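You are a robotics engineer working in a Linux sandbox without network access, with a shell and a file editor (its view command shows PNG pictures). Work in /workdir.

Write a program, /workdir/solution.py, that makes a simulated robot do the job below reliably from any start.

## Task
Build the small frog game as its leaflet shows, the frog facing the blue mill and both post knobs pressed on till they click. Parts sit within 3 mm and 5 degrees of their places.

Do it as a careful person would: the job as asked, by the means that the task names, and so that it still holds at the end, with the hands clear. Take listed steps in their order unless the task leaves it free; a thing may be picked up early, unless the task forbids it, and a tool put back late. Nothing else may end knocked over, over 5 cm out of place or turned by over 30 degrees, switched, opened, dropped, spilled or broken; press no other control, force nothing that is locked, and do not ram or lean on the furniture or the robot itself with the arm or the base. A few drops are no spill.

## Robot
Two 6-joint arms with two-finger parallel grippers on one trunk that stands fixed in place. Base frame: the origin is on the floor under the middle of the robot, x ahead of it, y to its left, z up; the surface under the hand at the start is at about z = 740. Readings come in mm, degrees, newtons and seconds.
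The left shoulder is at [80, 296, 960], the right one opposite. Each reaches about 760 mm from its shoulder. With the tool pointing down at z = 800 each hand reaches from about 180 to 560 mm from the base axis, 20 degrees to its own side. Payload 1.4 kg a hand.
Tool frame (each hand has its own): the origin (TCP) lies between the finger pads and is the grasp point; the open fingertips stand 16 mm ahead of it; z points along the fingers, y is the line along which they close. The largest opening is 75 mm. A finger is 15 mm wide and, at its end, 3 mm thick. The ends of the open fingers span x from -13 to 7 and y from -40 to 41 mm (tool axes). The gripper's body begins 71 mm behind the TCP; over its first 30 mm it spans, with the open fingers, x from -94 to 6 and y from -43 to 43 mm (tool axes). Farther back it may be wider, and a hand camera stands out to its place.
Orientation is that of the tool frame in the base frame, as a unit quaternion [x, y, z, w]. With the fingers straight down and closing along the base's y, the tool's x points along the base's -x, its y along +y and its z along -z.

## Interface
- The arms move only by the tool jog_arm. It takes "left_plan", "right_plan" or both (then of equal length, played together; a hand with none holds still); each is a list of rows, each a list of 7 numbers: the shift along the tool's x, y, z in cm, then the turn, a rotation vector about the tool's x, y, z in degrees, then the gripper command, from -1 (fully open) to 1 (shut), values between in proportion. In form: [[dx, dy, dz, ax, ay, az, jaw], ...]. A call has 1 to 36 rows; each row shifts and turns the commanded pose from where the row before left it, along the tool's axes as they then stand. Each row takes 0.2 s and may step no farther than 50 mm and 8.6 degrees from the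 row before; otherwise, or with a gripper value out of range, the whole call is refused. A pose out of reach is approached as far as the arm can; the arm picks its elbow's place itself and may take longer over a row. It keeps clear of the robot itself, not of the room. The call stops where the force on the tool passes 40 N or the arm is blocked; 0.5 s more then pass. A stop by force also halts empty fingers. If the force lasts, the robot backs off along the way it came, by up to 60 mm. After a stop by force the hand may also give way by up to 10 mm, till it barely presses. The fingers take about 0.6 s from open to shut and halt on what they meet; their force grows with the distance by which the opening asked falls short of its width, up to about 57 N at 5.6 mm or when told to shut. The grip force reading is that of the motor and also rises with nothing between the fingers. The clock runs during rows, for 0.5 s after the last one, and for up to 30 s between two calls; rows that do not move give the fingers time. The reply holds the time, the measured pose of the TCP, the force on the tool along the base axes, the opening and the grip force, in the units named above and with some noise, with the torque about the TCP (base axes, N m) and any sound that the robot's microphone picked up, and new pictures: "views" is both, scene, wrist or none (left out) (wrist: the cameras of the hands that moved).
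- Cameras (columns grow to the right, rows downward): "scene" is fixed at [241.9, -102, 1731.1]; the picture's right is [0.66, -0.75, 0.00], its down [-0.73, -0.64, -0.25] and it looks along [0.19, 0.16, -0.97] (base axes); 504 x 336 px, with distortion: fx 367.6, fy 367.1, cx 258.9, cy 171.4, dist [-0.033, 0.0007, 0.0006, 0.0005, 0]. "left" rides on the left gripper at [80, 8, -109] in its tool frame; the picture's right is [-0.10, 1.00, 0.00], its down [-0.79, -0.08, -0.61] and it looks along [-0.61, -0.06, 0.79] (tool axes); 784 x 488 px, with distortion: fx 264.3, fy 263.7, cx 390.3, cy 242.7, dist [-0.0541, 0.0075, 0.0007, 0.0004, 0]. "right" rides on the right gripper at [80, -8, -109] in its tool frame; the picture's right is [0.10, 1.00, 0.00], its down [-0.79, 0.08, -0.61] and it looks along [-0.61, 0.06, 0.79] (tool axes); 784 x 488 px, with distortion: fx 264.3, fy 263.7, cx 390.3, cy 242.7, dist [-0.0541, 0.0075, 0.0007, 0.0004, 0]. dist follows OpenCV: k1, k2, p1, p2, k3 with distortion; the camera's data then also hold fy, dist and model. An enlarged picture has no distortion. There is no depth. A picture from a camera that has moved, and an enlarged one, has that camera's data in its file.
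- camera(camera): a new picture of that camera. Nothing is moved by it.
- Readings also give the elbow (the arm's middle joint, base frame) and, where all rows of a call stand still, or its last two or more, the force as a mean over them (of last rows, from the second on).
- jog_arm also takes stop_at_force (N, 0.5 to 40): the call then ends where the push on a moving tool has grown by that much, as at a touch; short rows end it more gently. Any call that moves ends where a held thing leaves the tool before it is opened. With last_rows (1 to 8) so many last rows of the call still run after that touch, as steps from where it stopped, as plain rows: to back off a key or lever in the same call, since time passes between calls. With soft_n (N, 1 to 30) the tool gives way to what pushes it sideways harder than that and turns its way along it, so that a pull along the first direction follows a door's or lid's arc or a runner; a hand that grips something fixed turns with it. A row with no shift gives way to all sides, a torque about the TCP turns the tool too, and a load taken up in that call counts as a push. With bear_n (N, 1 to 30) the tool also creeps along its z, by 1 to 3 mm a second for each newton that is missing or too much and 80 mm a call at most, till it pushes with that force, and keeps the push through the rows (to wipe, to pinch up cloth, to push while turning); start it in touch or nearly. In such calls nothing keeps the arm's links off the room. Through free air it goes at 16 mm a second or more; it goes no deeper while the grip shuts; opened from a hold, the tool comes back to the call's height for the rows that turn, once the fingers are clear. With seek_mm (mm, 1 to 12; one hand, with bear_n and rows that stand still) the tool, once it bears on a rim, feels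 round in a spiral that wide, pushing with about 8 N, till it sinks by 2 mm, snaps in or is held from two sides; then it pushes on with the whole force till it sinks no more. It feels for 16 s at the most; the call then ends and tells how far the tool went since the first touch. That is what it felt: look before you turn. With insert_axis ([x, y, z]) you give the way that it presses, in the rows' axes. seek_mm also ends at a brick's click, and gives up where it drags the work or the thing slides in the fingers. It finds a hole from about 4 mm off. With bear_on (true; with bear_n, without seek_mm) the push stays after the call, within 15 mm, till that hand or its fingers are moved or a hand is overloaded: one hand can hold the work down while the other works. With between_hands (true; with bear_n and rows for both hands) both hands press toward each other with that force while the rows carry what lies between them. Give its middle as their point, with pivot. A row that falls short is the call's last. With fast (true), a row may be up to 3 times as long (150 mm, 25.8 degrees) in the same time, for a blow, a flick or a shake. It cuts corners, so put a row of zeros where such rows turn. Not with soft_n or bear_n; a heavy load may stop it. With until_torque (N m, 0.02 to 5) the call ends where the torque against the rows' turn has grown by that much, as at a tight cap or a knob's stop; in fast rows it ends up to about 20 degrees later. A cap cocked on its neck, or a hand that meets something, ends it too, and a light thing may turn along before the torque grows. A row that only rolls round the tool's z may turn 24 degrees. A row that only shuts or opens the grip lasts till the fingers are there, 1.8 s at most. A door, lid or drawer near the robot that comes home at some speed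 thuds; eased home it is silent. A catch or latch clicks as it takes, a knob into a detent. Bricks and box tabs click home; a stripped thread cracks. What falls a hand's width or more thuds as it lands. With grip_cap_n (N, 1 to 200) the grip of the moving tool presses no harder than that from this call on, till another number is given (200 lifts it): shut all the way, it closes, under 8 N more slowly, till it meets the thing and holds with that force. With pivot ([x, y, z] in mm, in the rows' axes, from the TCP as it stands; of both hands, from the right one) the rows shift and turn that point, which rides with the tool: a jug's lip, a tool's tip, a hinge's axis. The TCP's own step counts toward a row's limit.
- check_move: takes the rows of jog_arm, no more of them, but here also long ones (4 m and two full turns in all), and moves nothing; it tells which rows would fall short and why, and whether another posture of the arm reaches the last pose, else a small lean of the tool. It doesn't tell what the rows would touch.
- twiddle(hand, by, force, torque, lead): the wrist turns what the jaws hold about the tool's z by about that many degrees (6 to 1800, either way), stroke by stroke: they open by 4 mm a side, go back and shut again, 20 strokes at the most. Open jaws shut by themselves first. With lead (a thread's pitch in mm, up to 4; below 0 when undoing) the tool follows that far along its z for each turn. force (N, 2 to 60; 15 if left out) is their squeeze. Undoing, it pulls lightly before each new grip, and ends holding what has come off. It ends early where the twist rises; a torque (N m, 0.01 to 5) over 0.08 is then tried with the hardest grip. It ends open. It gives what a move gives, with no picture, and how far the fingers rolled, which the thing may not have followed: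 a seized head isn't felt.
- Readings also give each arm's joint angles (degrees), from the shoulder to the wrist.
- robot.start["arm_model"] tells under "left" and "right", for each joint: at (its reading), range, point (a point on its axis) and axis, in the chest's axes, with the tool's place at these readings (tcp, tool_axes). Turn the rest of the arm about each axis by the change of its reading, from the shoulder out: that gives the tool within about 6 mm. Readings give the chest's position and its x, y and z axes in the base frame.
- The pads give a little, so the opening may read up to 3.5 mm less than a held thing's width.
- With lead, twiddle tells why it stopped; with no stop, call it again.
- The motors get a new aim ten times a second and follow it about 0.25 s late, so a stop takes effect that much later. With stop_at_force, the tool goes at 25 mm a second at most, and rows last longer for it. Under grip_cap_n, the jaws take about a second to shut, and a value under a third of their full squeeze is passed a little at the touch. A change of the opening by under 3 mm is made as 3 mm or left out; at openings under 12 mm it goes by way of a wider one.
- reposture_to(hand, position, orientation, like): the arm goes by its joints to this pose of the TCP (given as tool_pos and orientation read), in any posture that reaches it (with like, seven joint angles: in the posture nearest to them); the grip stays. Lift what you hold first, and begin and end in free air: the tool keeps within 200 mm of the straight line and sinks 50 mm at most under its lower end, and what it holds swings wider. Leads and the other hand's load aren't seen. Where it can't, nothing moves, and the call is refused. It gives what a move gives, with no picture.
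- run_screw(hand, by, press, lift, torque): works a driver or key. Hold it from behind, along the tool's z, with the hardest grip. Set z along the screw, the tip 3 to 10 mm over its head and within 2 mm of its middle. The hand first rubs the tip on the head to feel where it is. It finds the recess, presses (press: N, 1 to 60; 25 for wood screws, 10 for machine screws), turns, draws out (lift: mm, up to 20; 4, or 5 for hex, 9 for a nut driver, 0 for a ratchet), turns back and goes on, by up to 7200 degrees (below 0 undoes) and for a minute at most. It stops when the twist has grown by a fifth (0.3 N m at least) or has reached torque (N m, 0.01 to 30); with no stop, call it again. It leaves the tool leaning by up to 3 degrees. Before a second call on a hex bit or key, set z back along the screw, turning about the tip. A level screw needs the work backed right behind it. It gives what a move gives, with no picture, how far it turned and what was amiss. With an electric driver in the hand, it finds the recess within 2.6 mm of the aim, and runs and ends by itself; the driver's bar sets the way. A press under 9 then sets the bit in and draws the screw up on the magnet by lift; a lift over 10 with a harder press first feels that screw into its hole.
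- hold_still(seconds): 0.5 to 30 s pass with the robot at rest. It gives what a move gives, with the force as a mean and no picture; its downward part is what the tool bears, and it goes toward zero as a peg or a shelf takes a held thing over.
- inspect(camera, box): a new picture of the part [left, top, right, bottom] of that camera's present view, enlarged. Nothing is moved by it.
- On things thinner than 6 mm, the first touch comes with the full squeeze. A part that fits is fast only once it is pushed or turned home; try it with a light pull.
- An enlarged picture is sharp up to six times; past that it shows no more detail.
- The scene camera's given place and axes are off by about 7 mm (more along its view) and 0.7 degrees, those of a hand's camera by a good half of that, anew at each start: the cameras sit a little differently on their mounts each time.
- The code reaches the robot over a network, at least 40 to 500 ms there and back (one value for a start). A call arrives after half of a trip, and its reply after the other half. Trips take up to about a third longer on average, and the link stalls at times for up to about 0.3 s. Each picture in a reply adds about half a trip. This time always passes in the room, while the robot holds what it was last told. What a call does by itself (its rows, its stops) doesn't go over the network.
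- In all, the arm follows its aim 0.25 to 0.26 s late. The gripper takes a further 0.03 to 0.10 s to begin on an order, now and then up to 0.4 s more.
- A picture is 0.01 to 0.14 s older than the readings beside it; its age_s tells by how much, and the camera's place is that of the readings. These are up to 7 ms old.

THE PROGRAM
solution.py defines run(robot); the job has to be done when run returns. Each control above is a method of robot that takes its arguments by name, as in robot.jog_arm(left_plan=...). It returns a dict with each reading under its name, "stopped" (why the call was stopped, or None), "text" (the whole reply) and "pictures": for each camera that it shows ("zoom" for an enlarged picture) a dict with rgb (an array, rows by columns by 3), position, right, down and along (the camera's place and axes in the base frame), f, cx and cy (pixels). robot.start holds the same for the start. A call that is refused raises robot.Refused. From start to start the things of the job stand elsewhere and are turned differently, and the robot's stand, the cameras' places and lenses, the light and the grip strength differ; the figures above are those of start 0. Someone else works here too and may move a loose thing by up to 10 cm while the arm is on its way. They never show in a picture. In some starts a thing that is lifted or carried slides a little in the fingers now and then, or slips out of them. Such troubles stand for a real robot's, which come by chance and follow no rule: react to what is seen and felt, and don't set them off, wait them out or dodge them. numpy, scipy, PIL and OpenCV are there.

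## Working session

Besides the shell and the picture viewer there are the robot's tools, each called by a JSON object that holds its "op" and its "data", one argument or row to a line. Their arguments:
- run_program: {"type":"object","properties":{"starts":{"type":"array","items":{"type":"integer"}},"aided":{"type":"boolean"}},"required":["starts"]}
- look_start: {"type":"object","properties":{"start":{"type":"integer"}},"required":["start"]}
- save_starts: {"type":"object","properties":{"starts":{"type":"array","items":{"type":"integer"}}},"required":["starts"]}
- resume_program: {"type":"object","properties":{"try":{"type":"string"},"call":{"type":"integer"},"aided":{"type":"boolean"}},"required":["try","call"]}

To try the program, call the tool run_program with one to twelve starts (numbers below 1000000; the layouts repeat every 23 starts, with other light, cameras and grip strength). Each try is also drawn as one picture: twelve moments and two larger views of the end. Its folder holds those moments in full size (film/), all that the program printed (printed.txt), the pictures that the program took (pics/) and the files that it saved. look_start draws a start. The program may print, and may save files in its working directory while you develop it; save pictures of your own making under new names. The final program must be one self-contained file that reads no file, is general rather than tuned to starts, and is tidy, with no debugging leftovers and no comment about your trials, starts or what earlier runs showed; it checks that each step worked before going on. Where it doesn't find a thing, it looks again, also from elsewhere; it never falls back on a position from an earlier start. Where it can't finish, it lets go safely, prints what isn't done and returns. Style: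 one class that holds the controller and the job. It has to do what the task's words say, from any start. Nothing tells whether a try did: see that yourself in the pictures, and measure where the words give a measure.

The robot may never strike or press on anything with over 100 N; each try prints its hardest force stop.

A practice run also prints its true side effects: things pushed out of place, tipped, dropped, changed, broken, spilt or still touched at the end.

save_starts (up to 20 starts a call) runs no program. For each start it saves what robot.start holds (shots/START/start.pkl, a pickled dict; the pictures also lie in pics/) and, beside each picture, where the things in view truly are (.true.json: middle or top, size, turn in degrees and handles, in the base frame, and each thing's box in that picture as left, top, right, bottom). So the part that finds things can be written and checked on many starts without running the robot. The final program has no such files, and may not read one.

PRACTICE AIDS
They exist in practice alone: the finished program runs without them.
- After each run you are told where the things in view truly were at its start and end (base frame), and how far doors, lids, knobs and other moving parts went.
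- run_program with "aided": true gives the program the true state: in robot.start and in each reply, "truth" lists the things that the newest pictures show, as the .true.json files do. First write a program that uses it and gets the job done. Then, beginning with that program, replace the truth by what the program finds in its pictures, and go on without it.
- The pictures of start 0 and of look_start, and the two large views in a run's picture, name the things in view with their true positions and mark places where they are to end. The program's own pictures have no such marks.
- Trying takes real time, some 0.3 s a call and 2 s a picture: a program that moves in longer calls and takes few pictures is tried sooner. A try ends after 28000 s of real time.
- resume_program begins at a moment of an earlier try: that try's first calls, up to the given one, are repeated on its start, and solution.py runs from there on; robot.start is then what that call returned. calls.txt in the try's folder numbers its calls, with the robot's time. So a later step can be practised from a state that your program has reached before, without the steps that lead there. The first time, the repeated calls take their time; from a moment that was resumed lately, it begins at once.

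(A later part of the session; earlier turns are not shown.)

```bash
cd /workdir && wc -l src/*.py && cat src/i_plan.py
```

```text
    95 src/a_math.py
   176 src/b_shapes.py
   245 src/c_kit.py
   197 src/d_vision.py
   131 src/e_arm.py
   247 src/f_find.py
   453 src/g_robot.py
   147 src/h_map.py
   187 src/i_plan.py
   422 src/j_hands.py
   106 src/k_job.py
     2 src/l_run.py
  2408 total
    # ------------------------------------------------------------ planning

    def strain(self, arm, model, grips, at, lift, world, spare=SPARE[0], least=0.8):
        """What each grip costs with the part at that pose, for the arm's posture and for want of room.

        Of the poses that look the same the best is taken; these are returned too. least is the smallest margin allowed.
        """
        tools = (at @ model.same)[:, None] @ grips.pose
        costs = ease(arm.name, arm.errors, tools, lift, least)
        for width in np.unique(grips.width):
            rooms, wide = np.where(np.isfinite(costs) & (grips.width == width), 99.0, -99.0), opening_for(width, spare)
            for rise, back, gap in ((0, 0, wide), (0, 0, width), (0, 0.5, wide), (0, 1, wide), (min(lift / 2, 16), 0, width), (lift, 0, width)):
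                good = rooms > least - 0.5
                if good.any():
                    rooms[good] = np.minimum(rooms[good], self.hand_room(raised(tools[good], rise) @ pose(back * BACK[:3, 3]), gap, world, 7))
            good = rooms > least - 0.5
            if good.any():
                between_arms = room_between({arm.name: joints_for(arm.name, tools[good]), arm.other.name: PARKED[arm.other.name]})
                rooms[good] = np.minimum(rooms[good], (np.nan_to_num(between_arms, nan=99) - 12) / 6)
            tight = np.where(rooms > least - 0.5, 3 * ramp(rooms, 6.5, 1.5) ** 2 + 7 * ramp(rooms, 1.5, 0), np.inf)
            costs += np.where(grips.width == width, tight, 0)
        return costs.min(0), at @ model.same[costs.argmin(0)]

    def takes(self, thing, world):
        """The grips worth trying on the part, what taking it with each costs each arm, and the part's poses that go with them.

        It costs more where something stands between the camera and the part.
        """
        def judged(grips):
            costs, poses = zip(*(self.strain(arm, thing.model, grips, thing.pose, self.rise(thing), world) for arm in self.arms.values()))
            costs, poses = np.stack(costs, 1), np.stack(poses, 1)
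            eyes, middle = carry(poses @ grips.pose[:, None] @ BACK, EYE).reshape(-1, 3), carry(thing.pose, thing.model.middle)
            blind = np.any([hidden(other.model, carry(inverse(other.pose), middle), carry(inverse(other.pose), eyes)) for other in world], 0)
            whim = self.random.uniform(0, min(self.setbacks, 3), costs.shape)
            return Record(**vars(grips), take=costs + grips.cost[:, None] + 2.5 * blind.reshape(-1, 2) + whim, start=poses)

        grips = judged(grips_of(thing.kind))
        if grips.take.min() > 3 and thing.model.radius < 50:
            askew = judged(grips_of(thing.kind, True))
            askew.take += 1
            grips = joined(grips, rows_of(askew, np.unique(np.argsort(askew.take, 0)[:20])))
        return grips

    def built_up_to(self, kind):
        """Stand-ins for the parts that will be on the base before this kind."""
        return [Record(model=KIT[earlier], pose=self.base.pose @ seat)
                for earlier in set(ORDER[:ORDER.index(kind)]) for seat in KIT[earlier].seats]

    def free_seats(self, kind):
        return [k for k in range(len(KIT[kind].seats)) if not any(t.kind == kind and t.seat == k for t in self.things)]

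    def resting_places(self, thing, world):
        """Poses in which the part could be put on the bare table, with what each costs; at a pinch, as it lies or is held."""
        model, grid, count = thing.model, table_grid(4.0), 260 * min(1 + self.setbacks, 3)
        inland = ndimage.distance_transform_edt(self.bare) * 4
        rests = [(spin(rest), cost) for rest, cost in model.rests if cost < 5 or self.setbacks]
        attitudes = [thing.pose[:3, :3]] + [turn(180 * Y) @ arm.grip[:3, :3] for arm in self.arms.values() if arm.held is thing]
        rests += [(pose(axes=axes), 30) for axes in attitudes if self.setbacks > 1]
        cells = np.argwhere(inland > 12)
        poses, costs = [], []
        for cell in cells[self.random.integers(len(cells), size=12 * count)] if len(cells) else []:
            rest, cost = rests[self.random.integers(len(rests))]
            at = spin(self.random.uniform(0, 360) * Z) @ rest @ pose(-model.middle)
            poses.append(pose(grid[tuple(cell)] - carry(at, model.corners)[:, 2].min() * Z) @ at)
            costs.append(cost)
        poses = np.reshape(poses, (-1, 4, 4))
        points = carry(poses, model.skin[::len(model.skin) // 80 + 1])
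        cells = np.clip((points[..., :2] - grid[0, 0, :2]) / 4, 0, np.array(inland.shape) - 1).astype(int)
        rooms = np.full(len(poses), 40.0)
        for other in world:
            rooms = np.minimum(rooms, distance_to(other.model, carry(inverse(other.pose), points)).min(-1))
        good = np.flatnonzero((rooms > 14) & (inland[cells[..., 0], cells[..., 1]].min(-1) > 4))[:count]
        return poses[good], np.array(costs)[good] + 1.5 * ramp(rooms[good], 40, 14)

    def plan(self, thing, aside=False, coming=()):
        """The first move of the cheapest way to take the part to a seat, directly or by way of the table; None if there is none.

        At the seat, the camera had better look down than ahead. With aside, the part is put on the table in any case,
        clear of what is coming. A part in a hand starts from there.
        """
        model, arms = thing.model, list(self.arms.values())
        seats = list(itertools.product(self.free_seats(thing.kind), model.plays))
        later = self.others(thing) + self.built_up_to(thing.kind) + list(coming)
        base = next((other.pose for other in coming if other.model is self.base.model), self.base.pose)
        holder = next((arm for arm in arms if arm.held is thing), None)
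        if holder:
            grips = joined(grips_of(thing.kind), rows_of(grips_of(thing.kind), [0]))
            grips.pose[-1], grips.width[-1], grips.depth[-1] = inverse(holder.grip), holder.width, 0
            grips.take, grips.start = np.full((len(grips.cost), 2), np.inf), np.zeros((len(grips.cost), 2, 4, 4))
            grips.take[-1, arms.index(holder)] = 0
        else:
            grips = self.takes(thing, self.others(thing))
        take = grips.take.T

        def strains(*where):
            found = [self.strain(arm, model, grips, *where) for arm in arms]
            if holder:
                costs, poses = found[arms.index(holder)]
                costs[-1:], poses[-1:] = self.strain(holder, model, rows_of(grips, [-1]), *where, least=-0.4)
            return [np.array(column) for column in zip(*found)]

        def move(a, g, cost, goal, seat):
            return Record(thing=thing, arm=arms[a], grip=rows_of(grips, g), start=grips.start[g, a], cost=cost, goal=goal, seat=seat)

        at_base = [other for other in later if other is not self.base or base is self.base.pose]
        seatings = [strains(base @ model.seats[k] @ play, model.lift + HOVER + 3, at_base, SPARE[-1]) for k, play in seats]
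        seat_costs, seat_poses = map(np.array, zip(*seatings))
        seat_costs += 2.5 * ramp(-(seat_poses @ grips.pose)[..., 2, 0], 0.3, 0.85)
        put = np.where(grips.square, seat_costs.min(0), np.inf)
        a, g = np.unravel_index((take + put).argmin(), take.shape)
        k = seat_costs[:, a, g].argmin()
        best = None if aside or np.isinf((take + put)[a, g]) else move(a, g, (take + put)[a, g], inverse(base) @ seat_poses[k, a, g], seats[k][0])
        if best and best.cost < REGRIP or np.isinf(take.min()) or np.isinf(put.min()) and not (holder or aside):
            return best
        places, place_costs = self.resting_places(thing, later)
        lowest = hand_balls(40)[ConvexHull(hand_balls(40)[:, :3]).vertices]
        holds = np.full((len(places),) + take.shape, np.inf)
        for same in model.same[::len(model.same) // 9 + 1]:
            tools = (places @ same)[:, None] @ grips.pose
            high = (tools[..., 2, :3] @ lowest[:, :3].T - lowest[:, 3]).min(-1) + tools[..., 2, 3] > TABLE
            for a, arm in enumerate(arms):
                holds[:, a][high] = np.minimum(holds[:, a][high], ease(arm.name, arm.errors, tools[high], 30) + 0.3)
        checked, again = {}, np.where(grips.square & (grips.depth > 0), grips.cost, np.inf)
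        for _ in range(min(40, len(places))):
            stops = holds + (REGRIP + place_costs)[:, None, None] / 2
            left = (stops + again + put).min((1, 2))
            for _ in range(2):
                left = (stops + again + np.minimum(put, (stops + left[:, None, None]).min(0))).min((1, 2))
            totals = take + stops + np.minimum(left, 50 if holder or aside else np.inf)[:, None, None]
            sure = np.isin(np.arange(len(places)), list(checked))[:, None, None]
            i, a, g = np.unravel_index((totals - 0.15 * len(checked) * sure).argmin(), totals.shape)
            if totals[i, a, g] >= (best.cost if best else np.inf):
                break
            if i in checked:
                return move(a, g, totals[i, a, g], checked[i][a, g], None)
            holds[i], checked[i] = strains(places[i], 30, later)
        return best

    def rise(self, thing):
        """How far the part has to be lifted to come free."""
        over_base = (np.abs(carry(inverse(self.base.pose) @ thing.pose, thing.model.middle)[:2]) < self.base.model.high[:2]).all()
        return max(30, thing.model.lift + 12 if over_base else 0)

    def shut_in(self, kind):
        """A later part that would be hard to get at once this kind is on the base, or None."""
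        coming = [Record(model=KIT[kind], pose=self.base.pose @ seat) for seat in KIT[kind].seats]
        for thing in self.loose():
            if thing.kind != kind and norm(thing.pose[:2, 3] - self.base.pose[:2, 3]) < 260:
                before, after = (self.takes(thing, self.others(thing) + more).take.min() for more in ([], coming))
                if after > before + 1.5:
                    return thing
        return None

    def blocking(self, kind):
        """A later part that keeps the hands from a part of this kind, or None."""
        for thing, other in itertools.product(self.loose(kind), self.loose()):
            if other.kind != kind and gap_between(other, thing) < 45:
                world = self.others(thing, other)
                if self.takes(thing, world).take.min() < self.takes(thing, world + [other]).take.min() - 5:
                    return other
        return None

    def seat_cost(self, kind, world):
        """What the best grip costs at the hardest seat of this kind."""
        model, grips, world = KIT[kind], grips_of(kind), world + self.built_up_to(kind)
        return max(min((self.strain(arm, model, grips, self.base.pose @ seat, model.lift + HOVER + 3, world, SPARE[-1])[0] + grips.cost).min()
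                       for arm in self.arms.values()) for seat in model.seats)

    def pull_for(self, kinds):
        """How far to draw the base nearer so that these kinds and their seats are within reach, and the parts in its way."""
        home, options, easy = self.base.pose, [], max(5.5 - 0.7 * self.setbacks, 3.5)
        free = [thing for thing in self.others(self.base) if thing.seat is None]
        gaps = [min(gap_between(thing, self.base) - 3, 12) for thing in free]
        for length in (0, 28, 42, 65, 90):
            self.move_base(pose(-length * X) @ home)
            in_the_way = [thing for thing, gap in zip(free, gaps) if gap_between(thing, self.base) < gap]
            if length and length + self.pulled > MOST_PULL or any("holder" in thing.kind for thing in in_the_way):
                break
            world = self.others(*in_the_way)
            costs = [self.takes(thing, self.others(thing, *in_the_way)).take.min()
                     for thing in world if thing.kind in kinds and thing.seat is None and thing.pose[0, 3] > home[0, 3]]
            costs += [self.seat_cost(kind, [t for t in world if t.kind not in ORDER]) + 2.5 for kind in kinds]
            options.append((np.clip(costs, easy, 20).sum() + len(in_the_way) + length / 20, length, in_the_way))
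            if max(costs) < easy + 1:
                break
        self.move_base(home)
        return min(options)[1:]
```

```bash
cd /workdir && cat src/k_job.py src/l_run.py && cat dev/t84.py && cat dev/lib.py
```

```text
    # ------------------------------------------------------------ the job

    def to_do(self):
        """The kinds of the parts that are not yet in their places, in the leaflet's order."""
        seated = [thing.kind for thing in self.things if thing.seat is not None]
        return [kind for k, kind in enumerate(ORDER) if ORDER[:k + 1].count(kind) > seated.count(kind)]

    def put(self, thing, aside=False, coming=()):
        """Takes the held part to its seat, or else to the table."""
        move = self.plan(thing, aside, coming)
        if move is None:
            raise Trouble("there is nowhere to put the %s" % thing.kind)
        if move.seat is None:
            self.set_down(move)
        else:
            self.seat(move)

    def fetch(self, things, aside=False, coming=()):
        """Takes the easiest of these parts and puts it where it has to go next."""
        moves = [move for move in (self.plan(thing, aside, coming) for thing in things) if move]
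        if not moves:
            if self.setbacks % 3 == 1:
                self.lose(things[self.setbacks % len(things)], "cannot be got at as it seems to lie")
            raise Trouble("no hand can get at the %s" % things[0].kind)
        move = min(moves, key=lambda move: move.cost)
        self.pick(move)
        self.put(move.thing, aside, coming)

    def step(self):
        """Does the next thing that the job needs."""
        kind = self.to_do()[0]
        held = [arm.held for arm in self.arms.values() if arm.held]
        if held:
            self.put(held[0], held[0].kind != kind or self.setbacks > (2 if "board" in kind else 1))
        elif self.missing():
            self.search(self.lost_at)
            if self.missing():
                raise Trouble("not found: " + ", ".join(self.missing()))
        elif self.setbacks % 4 == 3 or not self.make_room(kind):
            self.fetch(self.loose(kind))

    def make_room(self, kind):
        """Moves a part or the base, if this kind needs that or would shut in a later part. Tells whether it did."""
        length, in_the_way = self.pull_for(set(self.to_do()) if "board" in kind else {kind})
        if in_the_way:
            small = [thing for thing in in_the_way if thing.model.radius < 50]
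            self.fetch(small or in_the_way, True, [Record(model=self.base.model, pose=pose(-(length + 8) * X) @ self.base.pose)])
        elif length:
            self.pull_base(length)
        else:
            thing = self.blocking(kind) or self.shut_in(kind)
            if thing is None:
                return False
            self.fetch([thing], True)
        return True

    def back_off(self):
        """Takes each hand that is close to something straight back or up, whichever gives it more room."""
        for arm in self.arms.values():
            tool = self.tool(arm)
            if self.room_on(arm, arm.joints[None])[0] < 8 or arm.adrift:
                goals = np.array([raised(tool, 25), raised(tool, 10)] + ([] if arm.held else [tool @ BACK, raised(tool @ BACK, 15)]))
                joints = self.joints(arm, goals)
                good = leeway(arm.name, joints) > -1
                if good.any():
                    halves = self.joints(arm, between(tool, goals[good], 0.4))
                    self.glide(arm, [goals[good][(self.room_on(arm, joints[good]) + 2 * self.room_on(arm, halves)).argmax()]])

    def attempt(self, action, *arguments):
        """Does something that may fail; tells whether it worked."""
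        try:
            action(*arguments)
            return True
        except (Trouble, self.robot.Refused, ValueError) as trouble:
            print("Setback:", trouble)
            self.setbacks += 1
            return False

    def finish(self):
        """Puts down what a hand still holds and takes the hands clear."""
        for arm in self.arms.values():
            for _ in range(3):
                if arm.held:
                    self.attempt(self.back_off)
                    self.attempt(self.put, arm.held, True)
        for arm in self.arms.values():
            if not self.attempt(self.park, arm):
                self.attempt(self.back_off)
                self.attempt(self.park, arm)

    def build(self):
        """Builds the game, step by step, and looks it over; after a setback it tries again, in other ways."""
        mapped = any(self.attempt(lambda: self.take_stock(self.survey())) for _ in range(3))
        self.setbacks, checked = 0, False
        for _ in range(100):
            left = len(self.to_do())
            if checked or not mapped or self.setbacks > 11:
                break
            if self.setbacks:
                self.attempt(self.back_off)
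            if not left:
                checked = self.attempt(self.verify, [thing for thing in self.things if thing.seat is not None])
            elif self.attempt(self.step) and len(self.to_do()) < left:
                self.setbacks = 0
        self.finish()
        print("Not done: " + ", ".join(self.to_do()) if self.to_do() else "The game is built.")
def run(robot):
    FrogGame(robot).build()
exec(open('dev/t48.py').read().split("if __name__=='__main__':\n    g=world(7)")[0])
def plan_map(g,K=3):
    G=table_grid(4.0); im=np.repeat(np.repeat(np.uint8(g.bare)*70+30,K,0),K,1); im=np.dstack([im]*3).copy()
    for t in g.things:
        for p in t.model.pieces:
            q=(carry(t.pose,p.points)[:,:2]-G[0,0,:2])/4*K; cv2.fillConvexPoly(im,cv2.convexHull(np.int32(q[:,::-1])),[int(c) for c in PAL[min(p.colour,5)]])
    for x in range(200,800,100): cv2.putText(im,str(x),(2,int((x-G[0,0,0])/4*K)),0,.4,(255,255,255))
    for y in range(-400,500,200): cv2.putText(im,str(y),(int((y-G[0,0,1])/4*K),12),0,.4,(255,255,255))
    return im
if __name__=='__main__':
    ims=[]
    for run,c in (('043_start152',94),('043_start158',227)):
        g=state(run,c); g.setbacks=0; print(g.to_do()); r=g.loose('rail')[0]; L,way=g.pull_for(set(g.to_do()) if 'board' in g.to_do()[0] else {g.to_do()[0]}); print(L,[t.kind for t in way],g.takes(r,g.others(r)).take.min(0))
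        coming=[Record(model=g.base.model,pose=pose(-(L+8)*X)@g.base.pose)]; P,_=g.resting_places(r,g.others(r)+g.built_up_to('rail')+coming); print(len(P)); why(g,r,3)
        ims.append(plan_map(g))
    tiles(ims,2,ims[0].shape[1::-1])
import sys,glob,pickle,json,time,os
os.chdir('/workdir'); sys.path.insert(0,'/workdir')
for f in sorted(glob.glob('src/*.py')):
    if not os.path.basename(f)[0]>'g': exec(compile(open(f).read(),f,'exec'))
if glob.glob('src/h*.py'): exec(compile('\n\n'.join(open(f).read() for f in sorted(glob.glob('src/[g-z]*.py'))),'robot','exec'))
np.set_printoptions(precision=2, suppress=True, linewidth=190)
def overlay(view,items,hand=[]):
    im=np.clip(view.rgb*SHADE,0,255).astype(np.uint8).copy()
    for m,at in items:
        l=visible_outline(view,m,at,[(a,b) for a,b in items if b is not at]+hand,1500); u=project(view,l.points)
        for (x,y),k in zip(u,l.kind): cv2.circle(im,(int(x*16),int(y*16)),8,[(0,255,255),(255,255,255),(255,128,255)][k],-1,cv2.LINE_AA,4)
    return im
def tiles(ims,cols,size,name='pics/b.png'):
    ims=[cv2.resize(np.uint8(np.clip(i,0,255)),size,interpolation=cv2.INTER_AREA) for i in ims]
    while len(ims)%cols: ims.append(ims[0]*0)
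    cv2.imwrite(name,np.vstack([np.hstack(ims[k:k+cols]) for k in range(0,len(ims),cols)])[...,::-1])
def load_survey(path):
    D=pickle.load(open(path+'/survey.pkl','rb')); st=pickle.load(open(path+'/log.pkl','rb'))[0]; bal={}
    for h in HANDS: bal[h]=grey_balance(make_view(st['pictures'][h]),pose(st[h+'_tool_pos'],Rotation.from_quat(st[h+'_orientation']).as_matrix()))
    def un(d):
        v=Record(**d); v.rgb=make_view(dict(st['pictures']['left'],rgb=d['rgb']),bal[d['arm']]).rgb; v.hand=[(gripper(75),inverse(d['mount']))]; v.free=1-sheet(v,*v.hand[0],3); return v
    D['views']=[un(d) for d in D['views']]; D['zooms']=[(k,un(d)) for k,d in D['zooms']]; D['start']=st; return D
PAL=np.array([(0,255,0),(255,0,0),(255,255,0),(0,0,255),(255,255,255),(110,60,20)])
def unpack(d):
    v=Record(**{'wobble':2.0,**d}); v.other_hand=[(gripper(g_),t_) for g_,t_ in d.get('oh',[])]; v.rgb=make_view(dict(rgb=d['raw'] if d['raw'].ndim==3 else cv2.imdecode(d['raw'],1)[...,::-1],right=X,down=Y,along=Z,f=1,cx=0,cy=0,position=0*Z),d['balance']).rgb
    v.hand=[(gripper(round(d['gap'])),inverse(d['mount']))]; v.free=1-sheet(v,*v.hand[0],3); return v
def rundir(run): return f'runs/{run}' if os.path.isdir(f'runs/{run}') else glob.glob(f'runs/{run}*')[0]
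@functools.lru_cache(2)
def shots(run):
    out=[]
    for f in sorted(glob.glob(rundir(run)+'/shots*.pkl')):
        f=open(f,'rb')
        while f.peek(1):
            d=pickle.load(f); out+=d if isinstance(d,list) else [d]
    return out
def log(run): return pickle.load(open(rundir(run)+'/log.pkl','rb'))
def drawn(d,things=None,label=True):
    v=unpack(d); im=overlay(v,[(KIT[k],inverse(v.camera)@p) for k,p in (d['things'] if things is None else things)],v.hand)
    if label: cv2.putText(im,str(d['call']),(8,40),0,1.3,(255,255,255),3)
    return im
def replay(run,upto=99):
    st,L=log(run); S=shots(run); g=FrogGame(Record(start=st)); V=[]
    for d in [d for d in S if d['dist'] is not None][2:upto]:
        v=unpack(d); a=v.arm=g.arms[d['arm']]; a.view=v
        if not any(w.arm is a for w in V): a.mount=d['mount']
        v.camera=g.camera(a,v.joints); V.append(v); yield g,v
def desc(p): return '(%.1f %.1f %.1f y%.1f t%.1f)'%(*p[:3,3],np.degrees(np.arctan2(p[1,0],p[0,0])),np.degrees(np.arccos(np.clip(p[2,2],-1,1))))
def state(run,call=None):
    d=rundir(run); f=sorted(glob.glob(d+'/state_*.pkl')); f=f[-1] if call is None else d+'/state_%03d.pkl'%call
    g=FrogGame(Record(start=log(run)[0])); D=pickle.load(open(f,'rb'))
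    for h,a in D.pop('arms').items(): vars(g.arms[h]).update(a)
    g.things=[Record(model=KIT[t['kind']],**t) for t in D.pop('things')]; g.base=[t for t in g.things if t.kind=='base'][0]
    for h,i in D.pop('holds',{}).items(): g.arms[h].held=g.things[i]
    vars(g).update(D)
    for a in g.arms.values(): a.lookouts=np.zeros((0,6)) if a.lookouts is None else a.lookouts
    return g
def shot(run,call):
    d=[d for d in shots(run) if d['call']==call][0]; v=unpack(d); v.things=d['things']; return v
def thing_in(v,kind,k=None):
    c=[i for i,(kk,p) in enumerate(v.things) if kk==kind]
    i=c[k] if k is not None else min(c,key=lambda i:norm(project(v,carry(inverse(v.camera)@v.things[i][1],KIT[kind].middle))-v.size/2))
    return v.things[i][1],(v,v.camera,[(m,v.camera@a) for m,a in v.hand]+[(KIT[kk],p) for j,(kk,p) in enumerate(v.things) if j!=i])
def crop(v,kind,at,size=480,draw=True,r=1.0):
    m=KIT[kind]; a=inverse(v.camera)@at; im=overlay(v,[(m,a)] if draw else [],v.hand); u=project(v,carry(a,m.corners)); c=(u.min(0)+u.max(0))/2; h=(u.max(0)-u.min(0)).max()/2*r+12
    s=size/2/h; return cv2.warpAffine(im,np.array([[s,0,size/2-s*c[0]],[0,s,size/2-s*c[1]]]),(size,size),flags=cv2.INTER_CUBIC)

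def moves(run,a,b):
    st,L=log(run); prev={}
    for i,(n,k,o,aim) in enumerate(L):
        for h in HANDS:
            if h+'_tool_pos' in o and (h+'_plan' in k or k.get('hand')==h):
                rd=pose(o[h+'_tool_pos'],Rotation.from_quat(o[h+'_orientation']).as_matrix()); j=joints_for(h,rd)
                if a<=i+1<=b: print(i+1,h[0],len(k.get(h+'_plan',[])),j,'d',j-prev.get(h,j),'aim-',joints_for(h,aim[h])-j,o[h+'_ft_force'],o['stopped'] or '')
                prev[h]=j
```

```bash
cd /workdir && cat src/j_hands.py
```

```text
    # ------------------------------------------------------------ taking and putting

    def approach(self, arm, goal, gap=None):
        """Goes to where the goal can be looked at from a safe distance, with the fingers at that gap.

        Returns the view from there, and the base's pose as that view has it.
        """
        self.park(arm.other)
        if gap is not None and self.room_on(arm, arm.joints[None], gap)[0] > 12:
            self.set_gap(arm, gap)
            gap = None
        inward = unit((SHOULDER[arm.name] - goal[:3, 3]) * (1, 1, 0))
        stands = self.joints(arm, np.array([pose(up * Z + back * inward) @ goal for up, back in (
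            (70, 15), (70, 45), (45, 10), (45, 35), (70, 80), (25, 5), (25, 25), (100, 120), (10, 10))]))
        stands = stands[leeway(arm.name, stands) > 2]
        stands = stands[self.room_on(arm, stands, gap) > 9] if len(stands) else stands
        self.travel(arm, stands[0] if len(stands) else self.joints(arm, goal))
        if gap is not None:
            self.set_gap(arm, gap)
        view, before = self.see(arm), self.base.pose
        base = self.base_in(view) if self.base_shows(view) > 60 else None
        if self.base.pose is not before:
            raise Trouble("the base has been moved")
        return view, before if base is None else base

    def close_views(self, arm, thing, wide=None):
        """Views that show the part well from where the arm stands; a wide view from there may do."""
        if thing.model.radius < 50:
            return [self.zoom(arm, carry(thing.pose, thing.model.middle), thing.model.radius + 12)]
        return [wide or self.see(arm)]

    def confirm(self, thing, views, slack, least=0.17):
        """Refines the part's pose on the views, unless it is hidden in the last one.

        If that shows less than the least share of its outline, it is taken off the map. The shiny frog need not show as much.
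        """
        model, sights = thing.model, [self.sight(view, thing) for view in views]
        if fit(model, thing.pose, sights[-1:], 0, STANDING).points < 30:
            return
        starts = [thing.pose] + ([shifted_to_match(views[-1], model, thing.pose, slack * views[-1].focal[0] / 150)] if slack > 6 else [])
        result = best_fit(model, starts, sights, slack, STANDING, 800, True)
        if len(views) > 1 and result.share < 0.75 and not (thing.kind == "sun" and thing.pose[2, 2] > 0.95):
            result = unless_beaten(result, 1.15, model, [result.pose @ twin for twin in model.twins], sights, 5, STANDING, 800, True)
        last = fit(model, result.pose, sights[-1:], 1, STANDING)
        print("confirm", thing.kind, round(result.share, 2), round(last.share, 2), result.points, offset(thing.pose, result.pose))  # DEV
        if last.share < max(least, 0.5 * result.share) * (0.62 if thing.kind == "frog" else 1) and last.points > 25:
            self.lose(thing, "is not where it was")
        before, thing.pose = thing.pose, result.pose
        if max(np.array(apart(*(at @ pose(model.middle) for at in (before, thing.pose)))) / (12, 10)) > 1:
            raise Trouble("the %s does not lie as it seemed to" % thing.kind)

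    def pick(self, move):
        """Grips the part and lifts it free."""
        arm, thing, grip = move.arm, move.thing, move.grip
        thing.pose = move.start
        wide, _ = self.approach(arm, thing.pose @ grip.pose @ BACK, opening_for(grip.width))
        views = self.close_views(arm, thing, wide)
        self.confirm(thing, views, 9)
        self.travel(arm, self.joints(arm, thing.pose @ grip.pose @ BACK))
        views += self.close_views(arm, thing)
        self.confirm(thing, views, 6)
        goal = thing.pose @ grip.pose
        self.home_in(arm, goal @ pose(-16 * Z), goal[:3, 2], [0 * Z], 2.0)
        if thing.model.radius < 50:
            self.confirm(thing, views + self.close_views(arm, thing), 4)
            goal = thing.pose @ grip.pose
        self.home_in(arm, goal, goal[:3, 2], [0 * Z], 1.8)
        miss = apart(self.tool(arm), goal)[0]  # DEV
        at = inverse(self.tool(arm)) @ thing.pose
        self.set_gap(arm, 0)
        print("gripped", thing.kind, grip.width, arm.gap, round(miss, 1))  # DEV
        if arm.gap < (0.6 if thing.kind == "mill" else 3) or grip.square and not -2.2 - min(self.setbacks, 2) < arm.gap - grip.width < 6:
            self.set_gap(arm, opening_for(grip.width))
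            self.glide(arm, [goal @ BACK])
            self.lose(thing, "was not between the fingers as it should be")
        rise = self.rise(thing)
        arm.held, arm.grip, arm.width, thing.seat = thing, at, max(arm.gap + 2, grip.width * grip.square), None
        arm.guesses, arm.unsure = [squared(at, grip)] + [at] * ("board" not in thing.kind), not grip.square
        holder = next((other for other in self.things if other.kind == "board holder" and gap_between(thing, other) < 3), None)
        if holder and "board" in thing.kind and thing.pose[2, 2] > 0.95:
            self.unslot(arm, holder)
        elif not self.glide(arm, [raised(self.tool(arm), rise)]):
            raise Trouble("the %s does not come free" % thing.kind)
        self.check_grip(arm)

    def unslot(self, arm, holder):
        """Draws the held board out of its holder. If it jams so that the holder comes along, it is tried with another lean."""
        staying = [holder] + [thing for thing in self.loose("side board", "back board") if thing is not arm.held and gap_between(thing, holder) < 3]

        def support(view, height):
            """How well the view shows what is to stay at that height over its place."""
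            world = self.sight(view, *staying)[2] + [(thing.model, raised(thing.pose, height)) for thing in staying]
            results = [fit(model, at, [(view, view.camera, [other for other in world if other[1] is not at])], 7, (5, 5))
                       for model, at in world[-len(staying):]]
            return sum(result.score * result.share for result in results)

        tool = self.tool(arm)
        board = tool @ arm.guesses[0]
        inward = board[:3, 1] * (1 if board[:3, 1] @ (holder.pose[:3, 3] - board[:3, 3]) > 0 else -1)
        hinge = pose(carry(board, 9 * Z))
        for lean in (1.5, 4, -1.5):
            upright = hinge @ spin(unit(np.cross(Z, inward)) * (lean + np.degrees(np.arcsin(inward[2])))) @ inverse(hinge) @ tool
            if self.glide(arm, [upright, raised(upright, 30)]):
                view = self.see(arm)
                print("  unslot", lean, round(np.degrees(inward[2]), 1), round(support(view, 0)), round(support(view, 24)))  # DEV
                if support(view, 24) < 1.5 * support(view, 0) + 10:
                    return
            self.glide(arm, [upright], 4)
        raise Trouble("the %s does not come out of its holder" % self.let_go(arm).kind)

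    def check_grip(self, arm, views=None):
        """Measures how the part lies in the hand: as it was taken, or slid or swung between the pads if that fits better.

        The hand's own camera hardly sees such a slide: with it alone that has to fit far better, and leaves the arm unsure.
        A board always lies flat on the pads.
        """
        thing, model, tool = arm.held, arm.held.model, self.tool(arm)
        if arm.gap < np.clip(arm.width - 4, 0.5, 3.5):
            self.lose(thing, "has slipped out of the fingers")
        sights = [self.sight(view, thing) for view in views or self.close_views(arm, thing)]
        axes, middle, alone = block_diag(tool[:3, :3], tool[:3, :3]), pose(model.middle), len(sights) == 1
        askew = 0.4 if "board" in thing.kind else 2.5
        doubt, free = (axes @ np.diag(np.array([mm, 1.2, mm, askew, angle, askew]) ** -2) @ axes.T for mm, angle in ((2.5, 3), (5, 12)))
        steps = np.diag([2 if alone else 4, 2, 4, 4, 5, 3])[[True, True, not alone, askew > 1, not alone, askew > 1]]
        if askew < 1 and not alone:
            steps = np.vstack([steps, [(x, 0, 8, 0, 0, 0) for x in (-6, 0, 6)]])
        pads, how = tool @ PADS, (sights, 3, doubt, 900, True)
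        taken = best_fit(model, tool @ np.array(arm.guesses + [arm.grip] * (not alone)), *how)
        taken = hopped(taken, pads, steps, model, *how)
        starts = [tool @ arm.grip] if arm.unsure else []
        if taken.share < 0.7:
            ray = unit(carry(taken.pose, model.middle) - sights[-1][1][:3, 3])
            depths = (-5, 0, 5) if model.radius < 50 else (0,)
            starts += [pose(mm * ray) @ pads @ spin(angle * Y) @ inverse(pads) @ taken.pose for mm in depths for angle in (-14, -7, 0, 7, 14)]
            starts += [taken.pose @ twin for twin in model.twins]
        if taken.share < 0.5:
            swings = (12, 26) if model.radius > 50 and alone else (12, 26, 42, 60)
            slips = [spin(side * angle * Y) for angle in swings for side in (1, -1)] + list(pose(7 * np.array([0 * X, X, -X, Z])))
            starts.append(best_fit(model, pads @ np.array(slips) @ inverse(PADS) @ arm.guesses[0], sights, 7, free, 400, True).pose)
        best = unless_beaten(taken, 1.25 if alone else 1.1, model, starts, *how)
        if best is not taken and not alone:
            best = hopped(best, pads, steps, model, *how)
        result = taken if alone and best.score * best.share < 2 * taken.score * taken.share else best
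        print("  in hand", round(result.share, 2), result.points, offset(arm.grip @ middle, inverse(tool) @ result.pose @ middle), len(sights), *([] if best is taken else ["taken", round(taken.share, 2), taken.points, "other", round(best.share, 2), best.points, offset(inverse(tool) @ taken.pose @ middle, inverse(tool) @ best.pose @ middle)]))  # DEV
        arm.grip, thing.pose = inverse(tool) @ result.pose, result.pose
        arm.unsure |= best is not taken
        if not alone:
            arm.guesses = [arm.grip]

    def height(self, thing, goal):
        return (carry(thing.pose, thing.model.middle) - carry(goal, thing.model.middle))[2]

    def lower(self, arm, goal, height, step=3.0):
        """Aims the held part at so many mm over its goal; tells how high over it it has come."""
        self.glide(arm, [raised(goal, height) @ inverse(arm.grip)], step)
        return self.height(arm.held, goal)

    def wiggle(self, arm, goal, height, circles):
        """Leads the held part, which bears on something, round circles so wide till it has sunk to that height over its goal.

        Tells how high over the goal it then is; infinitely, if it has come down beside it.
        """
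        thing, middle = arm.held, pose(arm.held.model.middle)
        miss = offset(thing.pose @ middle, goal @ middle)
        for circle in circles:
            if -miss[2] < height or self.clicked or norm(miss[3:]) > 6 or arm.force[2] > 25 or arm.adrift:
                break
            step = np.r_[np.clip(0.7 * miss[:2], -2, 2), -1.5, np.clip(0.5 * miss[3:], -1, 1)]
            self.nudge(arm, step, carry(arm.grip, thing.model.middle), circle)
            miss = offset(thing.pose @ middle, goal @ middle)
            print("  wiggle", circle, -miss, arm.force, self.clicked)  # DEV
        return -miss[2] if norm(miss[:2]) < 8 else np.inf

    def press(self, arm, seat):
        """Presses the held knob straight down, harder and harder, till it clicks."""
        rest = arm.joints
        give = yielding(arm.name, self.tool(arm), carry(arm.held.pose, arm.held.model.middle), -Z)
        try:
            for newtons in range(3, 43, 3):
                if self.clicked or arm.adrift or apart(self.tool(arm), self.tool(arm, rest))[1] > 7:
                    break
                self.play(arm, rest + np.outer((newtons - 1.5, newtons), give))
                print("  press", newtons, offset(self.tool(arm, rest), self.tool(arm)), arm.force, self.clicked)  # DEV
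        finally:
            if self.clicked:
                self.pressed.add(seat)

    def let_go(self, arm):
        """Opens the fingers where the part stands, at first only so far that it can settle, and backs off from it."""
        self.relax(arm)
        thing, arm.held = arm.held, None
        self.set_gap(arm, arm.width + 4.5)
        tools = self.tool(arm) @ pose(np.outer((0, 0.5, 1), BACK[:3, 3]))
        gaps = [opening_for(arm.width, spare) for spare in SPARE]
        self.set_gap(arm, max(gaps, key=lambda gap: round(min(2, *self.hand_room(tools, gap, self.others(thing))))))
        self.glide(arm, [self.tool(arm) @ BACK])
        return thing

    def set_down(self, move):
        """Puts the held part on the table."""
        arm, goal = move.arm, move.goal
        self.approach(arm, raised(goal, 25) @ inverse(arm.grip))
        self.travel(arm, self.joints(arm, raised(goal, 25) @ inverse(arm.grip)))
        self.check_grip(arm)
        self.home_in(arm, raised(goal, 8) @ inverse(arm.grip), -Z, carry(arm.grip, arm.held.model.corners), 2.0)
        height = self.lower(arm, goal, 3)
        for aim in np.arange(0.5, -10, -2.5):
            before, height = height, self.lower(arm, goal, aim)
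            print("down", aim, round(height, 1), arm.force)  # DEV
            if aim < 0 and before - height < 1 and aim + 1.5 < height < 4 - aim / 2:
                break
        print("  lean", np.degrees(arm.held.pose[2, :2] - goal[2, :2]))  # DEV
        thing = self.let_go(arm)
        self.confirm(thing, self.close_views(arm, thing), 7, 0.45)
        thing.pose = settled(thing.model, thing.pose)

    def watch(self, arm):
        """Takes the other arm to where it sees the base and, from the side, the held part. Returns that arm, or None."""
        other, thing = arm.other, arm.held
        joints = self.lookouts(other)
        points = np.vstack([carry(thing.pose, thing.model.corners), carry(self.base.pose, np.c_[square(0, 0, 180), [DECK] * 4])])
        quality, ways = self.seen_from(other, joints, points)
        gains = quality.mean(1) * ramp(np.abs(ways[:, :-4].mean(1) @ self.tool(arm)[:3, 1]), 0.2, 0.6)
        for lower in (0, thing.model.lift + HOVER):
            gains *= room_between({other.name: joints, arm.name: self.joints(arm, raised(self.tool(arm), -lower))}) > 45
        best, back = np.argsort(-gains)[:30], inverse(self.tool(arm))
        for k in best:
            eye = self.camera(other, joints[k])[:3, 3]
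            gains[k] *= 1 - hidden(gripper(round(arm.gap)), carry(back, eye), carry(back @ thing.pose, thing.model.skin[::9])).mean()
        gains[best] *= self.room_on(other, joints[best]) > 15
        k = best[gains[best].argmax()]
        print("watch", round(gains[k], 2), self.camera(other, joints[k])[:3, 3])  # DEV
        if gains[k] < 0.1 or self.route(other, joints[k]) is None:
            return None
        self.travel(other, joints[k])
        return other

    def sight_base(self, arm, thing, watcher, expected):
        """The base's pose as the arm's camera has it, most exactly near the part, and the views that show the part best.

        Where the hand hides most of the base, what shows has to bear out the expected pose.
        """
        wide = self.see(arm)
        close = self.close_views(arm, thing, wide)
        found = self.base_in(wide)
        model, sights = self.built([wide] + [view for view in close if view is not wide])
        if found is not None and self.base_shows(wide) > 70:
            result = fit(model, found, sights, 2, (3, 1), 1500, True)
        else:
            result = fit(model, expected, sights, 4, (2, 0.4), 1500, True)
            print("  little base", found is None, self.base_shows(wide), round(result.share, 2), result.points, offset(expected, result.pose))  # DEV
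            if result.share < 0.2:
                raise Trouble("the base is not in sight")
        side = watcher and self.see(watcher)
        seen = side and self.find_base(side)
        if seen is not None:
            close = [tied(view, seen, result.pose) for view in self.close_views(watcher, thing, side)] + close
        return result.pose, close

    def seat(self, move):
        """Lines the held part up over its seat and lowers it into it. A side board comes up to the tall post from the front."""
        arm, thing, model = move.arm, move.thing, move.thing.model

        def hover(base, more=0):
            return raised(base @ move.goal, model.lift + HOVER + more) @ inverse(arm.grip)

        def off_line(base):
            return norm((carry(thing.pose, feet) - carry(base @ move.goal, feet))[:, :2]).max()

        fronts = [pose(-mm * Y) for mm in ((14, 9, 5) if thing.kind == "side board" else ())]
        front = next((at for at in fronts if leeway(arm.name, self.joints(arm, hover(self.base.pose @ at, 3))) > 1), np.eye(4))
        wide, seen = self.approach(arm, hover(self.base.pose @ front, 3))
        self.check_grip(arm, self.close_views(arm, thing, wide))
        self.travel(arm, self.joints(arm, hover(seen @ front, 3)))
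        heights = carry(move.goal, model.corners)[:, 2]
        feet, watcher = model.corners[heights < heights.min() + 14], None
        for shift in [0 * X, 0 * X] + list(self.random.permutation([1.5 * X, -1.5 * X, 1.5 * Y, -1.5 * Y])[:2]):
            for _ in range(3):
                watcher = watcher or (self.watch(arm) if "board" in thing.kind or arm.unsure else None)
                seen, views = self.sight_base(arm, thing, watcher, seen)
                base = seen @ pose(shift)
                self.check_grip(arm, views)
                miss = off_line(base)
                print("hover", thing.kind, offset(base @ move.goal, thing.pose), round(miss, 2))  # DEV
                if miss > 0.9:
                    self.home_in(arm, hover(base), -Z, carry(arm.grip, feet), 0.8)
                if miss < 3.5:
                    break
            if off_line(base) < 5 and self.insert(arm, base @ move.goal, move.seat):
                self.let_go(arm)
                thing.pose, thing.seat = self.base.pose @ move.goal, move.seat
                return self.check_seat(arm, thing, watcher, seen)
            self.glide(arm, [hover(base, 3)])
            arm.unsure = True
        raise Trouble("the %s does not go into its place" % thing.kind)

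    def insert(self, arm, goal, seat):
        """Lowers the held part into its seat, wiggling it where it catches; a knob is pressed on till it clicks.

        Tells whether it is home. A board may be left to slide down the last bit.
        """
        kind, entered = arm.held.kind, arm.held.model.lift - 5
        self.clicked = False
        self.lower(arm, goal, entered - 4, 2.0)
        print("entered", offset(goal, arm.held.pose), arm.force)  # DEV
        if self.wiggle(arm, goal, entered, (4, 6, 7) if kind == "knob" else (4, 7, 10, 13)) > entered:
            return False
        self.lower(arm, goal, -3, 4.0)
        print("lowered", offset(goal, arm.held.pose), arm.force)  # DEV
        if kind != "knob":
            return self.wiggle(arm, goal, 1.2, (4, 6, 8, 8)) < (6 if "board" in kind else 2.5)
        if self.wiggle(arm, goal, 2.5, (3, 5)) < 4:
            self.press(arm, seat)
        return seat in self.pressed

    def sits(self, thing, views):
        """The seated part's fit to the views, and whether that shows it well in its place. The mill is free to turn."""
        model, sights, middle = thing.model, [self.sight(view, thing) for view in views], pose(thing.model.middle)
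        turns = spin(np.outer((0, 22, 45, 68) if thing.kind == "mill" else (0,), X))
        result = best_fit(model, thing.pose @ middle @ turns @ inverse(middle), sights, 4, (3, 4), 900)
        if result.share < 0.45:
            lifted = best_fit(model, [raised(thing.pose, model.lift * share) for share in (0.5, 1)], sights, 6, (6, 8), 900)
            result = lifted if lifted.score > 1.3 * result.score else result
        result.well = result.share > 0.25 and in_place(thing.kind, result.pose, thing.pose)
        print("sits", thing.kind, result.well, round(result.share, 2), result.points, offset(thing.pose @ middle, result.pose @ middle))  # DEV
        return result

    def check_seat(self, arm, thing, watcher, base):
        """Makes sure by sight that the part just let go sits in its place."""
        try:
            base, views = self.sight_base(arm, thing, watcher, base)
            well = self.sits(thing, [tied(view, base, self.base.pose) for view in views]).well
        except Trouble:
            well = False
        if not well:
            self.verify([thing])

    def locked(self, thing):
        """Whether the seated part has clicked on or lies under another."""
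        over = {"knob": "knob", "rail": "knob", "back board": "rail"}.get(thing.kind)
        return any(other.kind == over and other.seat is not None for other in self.things)

    def verify(self, things):
        """Looks at these seated parts from two sides. One that is out of its place is loose again, or lost."""
        things = [thing for thing in things if not self.locked(thing)]
        tops = [carry(thing.pose, thing.model.middle) + (thing.model.middle[2] + 3) * Z for thing in things]
        views = [[] for _ in things]
        for arm, quality in self.tour(np.array(tops), 2, most=4) if things else ():
            wide = self.see(arm)
            base = self.base_in(wide)
            for thing, seen in itertools.compress(zip(things, views), (quality > 0.15) & (base is not None)):
                seen += [tied(view, base, self.base.pose) for view in self.close_views(arm, thing, wide)]
        for thing, seen in zip(things, views):
            result = self.sits(thing, seen) if seen else None
            if result and result.points > 40 and not result.well:
                if result.share < 0.25:
                    self.lose(thing, "is not in its place")
                thing.pose, thing.seat = result.pose, None
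                raise Trouble("the %s does not sit right" % thing.kind)

    def stroke_for(self, goal):
        """How best to draw the base toward the robot and its goal, with the shut fingertips in a round hole of the deck.

        Returns the arm, its tool's pose on the base and the stroke's length, which is to turn the base by no more than 5 degrees.
        """
        options = []
        for hole, arm in itertools.product(ROUND_HOLES, self.arms.values()):
            here, there = (carry(at, (*hole, DECK)) for at in (self.base.pose, goal))
            lever = here[1] - self.base.pose[1, 3]
            leeway_left = 5 - np.sign(lever) * offset(goal, self.base.pose)[5]
            length = min(here[0] - there[0], np.radians(leeway_left) * (110 ** 2 + lever ** 2) / max(abs(lever), 12))
            tools = pose(here - 12 * Z, TURNS[TURNS[:, 2, 2] < -0.85]) @ pose(-15.5 * Z)
            costs = sum(ease(arm.name, arm.errors, pose(-mm * X) @ tools, 40) for mm in (0, length)) + 8 * tools[:, 2, 2] - length / 3
            good = np.isfinite(costs) & (length > 4)
            if good.any():
                rooms = np.minimum(self.hand_room(raised(tools[good], 22), 0, self.things), 6 + self.hand_room(tools[good], 0, self.others(self.base)))
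                options += [(cost, arm, tool, length) for cost, tool, room in zip(costs[good], tools[good], rooms) if room > 8]
        if not options:
            raise Trouble("no hand can get hold of the base")
        _, arm, tool, length = min(options, key=lambda option: option[0])
        return arm, inverse(self.base.pose) @ tool, length

    def drag(self, arm, length):
        """Draws the tool toward the robot against a steady load, by adding to the motors' aim what they lag."""
        start = self.tool(arm)
        give, extra = yielding(arm.name, start, start[:3, 3], -X), np.zeros(6)
        for _ in range(14 + int(length / 4)):
            done = start[0, 3] - self.tool(arm)[0, 3]
            print("pull", round(done, 1), offset(start, self.tool(arm)), arm.force)  # DEV
            if done > length - 2 or arm.adrift or arm.force[0] > 22:
                break
            wanted = self.joints(arm, pose(-min(done + 8, length + 2) * X) @ start)
            self.play(arm, [wanted + extra])
            stuck = start[0, 3] - self.tool(arm)[0, 3] < done + 2
            extra += 0.7 * (wanted - arm.joints) + 0.8 * stuck * give
        self.relax(arm)

    def pull_base(self, length):
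        """Draws the base so much nearer, stroke by stroke."""
        goal = pose(-length * X) @ self.base.pose
        for _ in range(3 + length // 12):
            arm, hook, stroke = self.stroke_for(goal)
            self.approach(arm, raised(self.base.pose @ hook, 34), 0)
            self.travel(arm, self.joints(arm, raised(self.base.pose @ hook, 34)))
            start = self.base_in(self.see(arm))
            if start is None:
                raise Trouble("the base is not in sight")
            self.home_in(arm, raised(start @ hook, 17), -Z, [0 * Z], 2)
            self.glide(arm, [start @ hook], 5)
            self.drag(arm, stroke + 11)
            self.glide(arm, [pose(6 * X) @ self.tool(arm), pose(6 * X + 34 * Z) @ self.tool(arm)])
            before = self.base.pose
            self.move_base(pose(-0.7 * stroke * X) @ before)
            end = self.find_base(self.see(arm))
            if end is None:
                raise Trouble("the base is not in sight")
            self.move_base(levelled(end @ inverse(start) @ before))
            self.pulled += before[0, 3] - self.base.pose[0, 3]
            print("stroke", arm.name, round(stroke), offset(before, self.base.pose), offset(goal, self.base.pose))  # DEV
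            if self.base.pose[0, 3] < goal[0, 3] + 8:
                return
        raise Trouble("the base does not come nearer")
```

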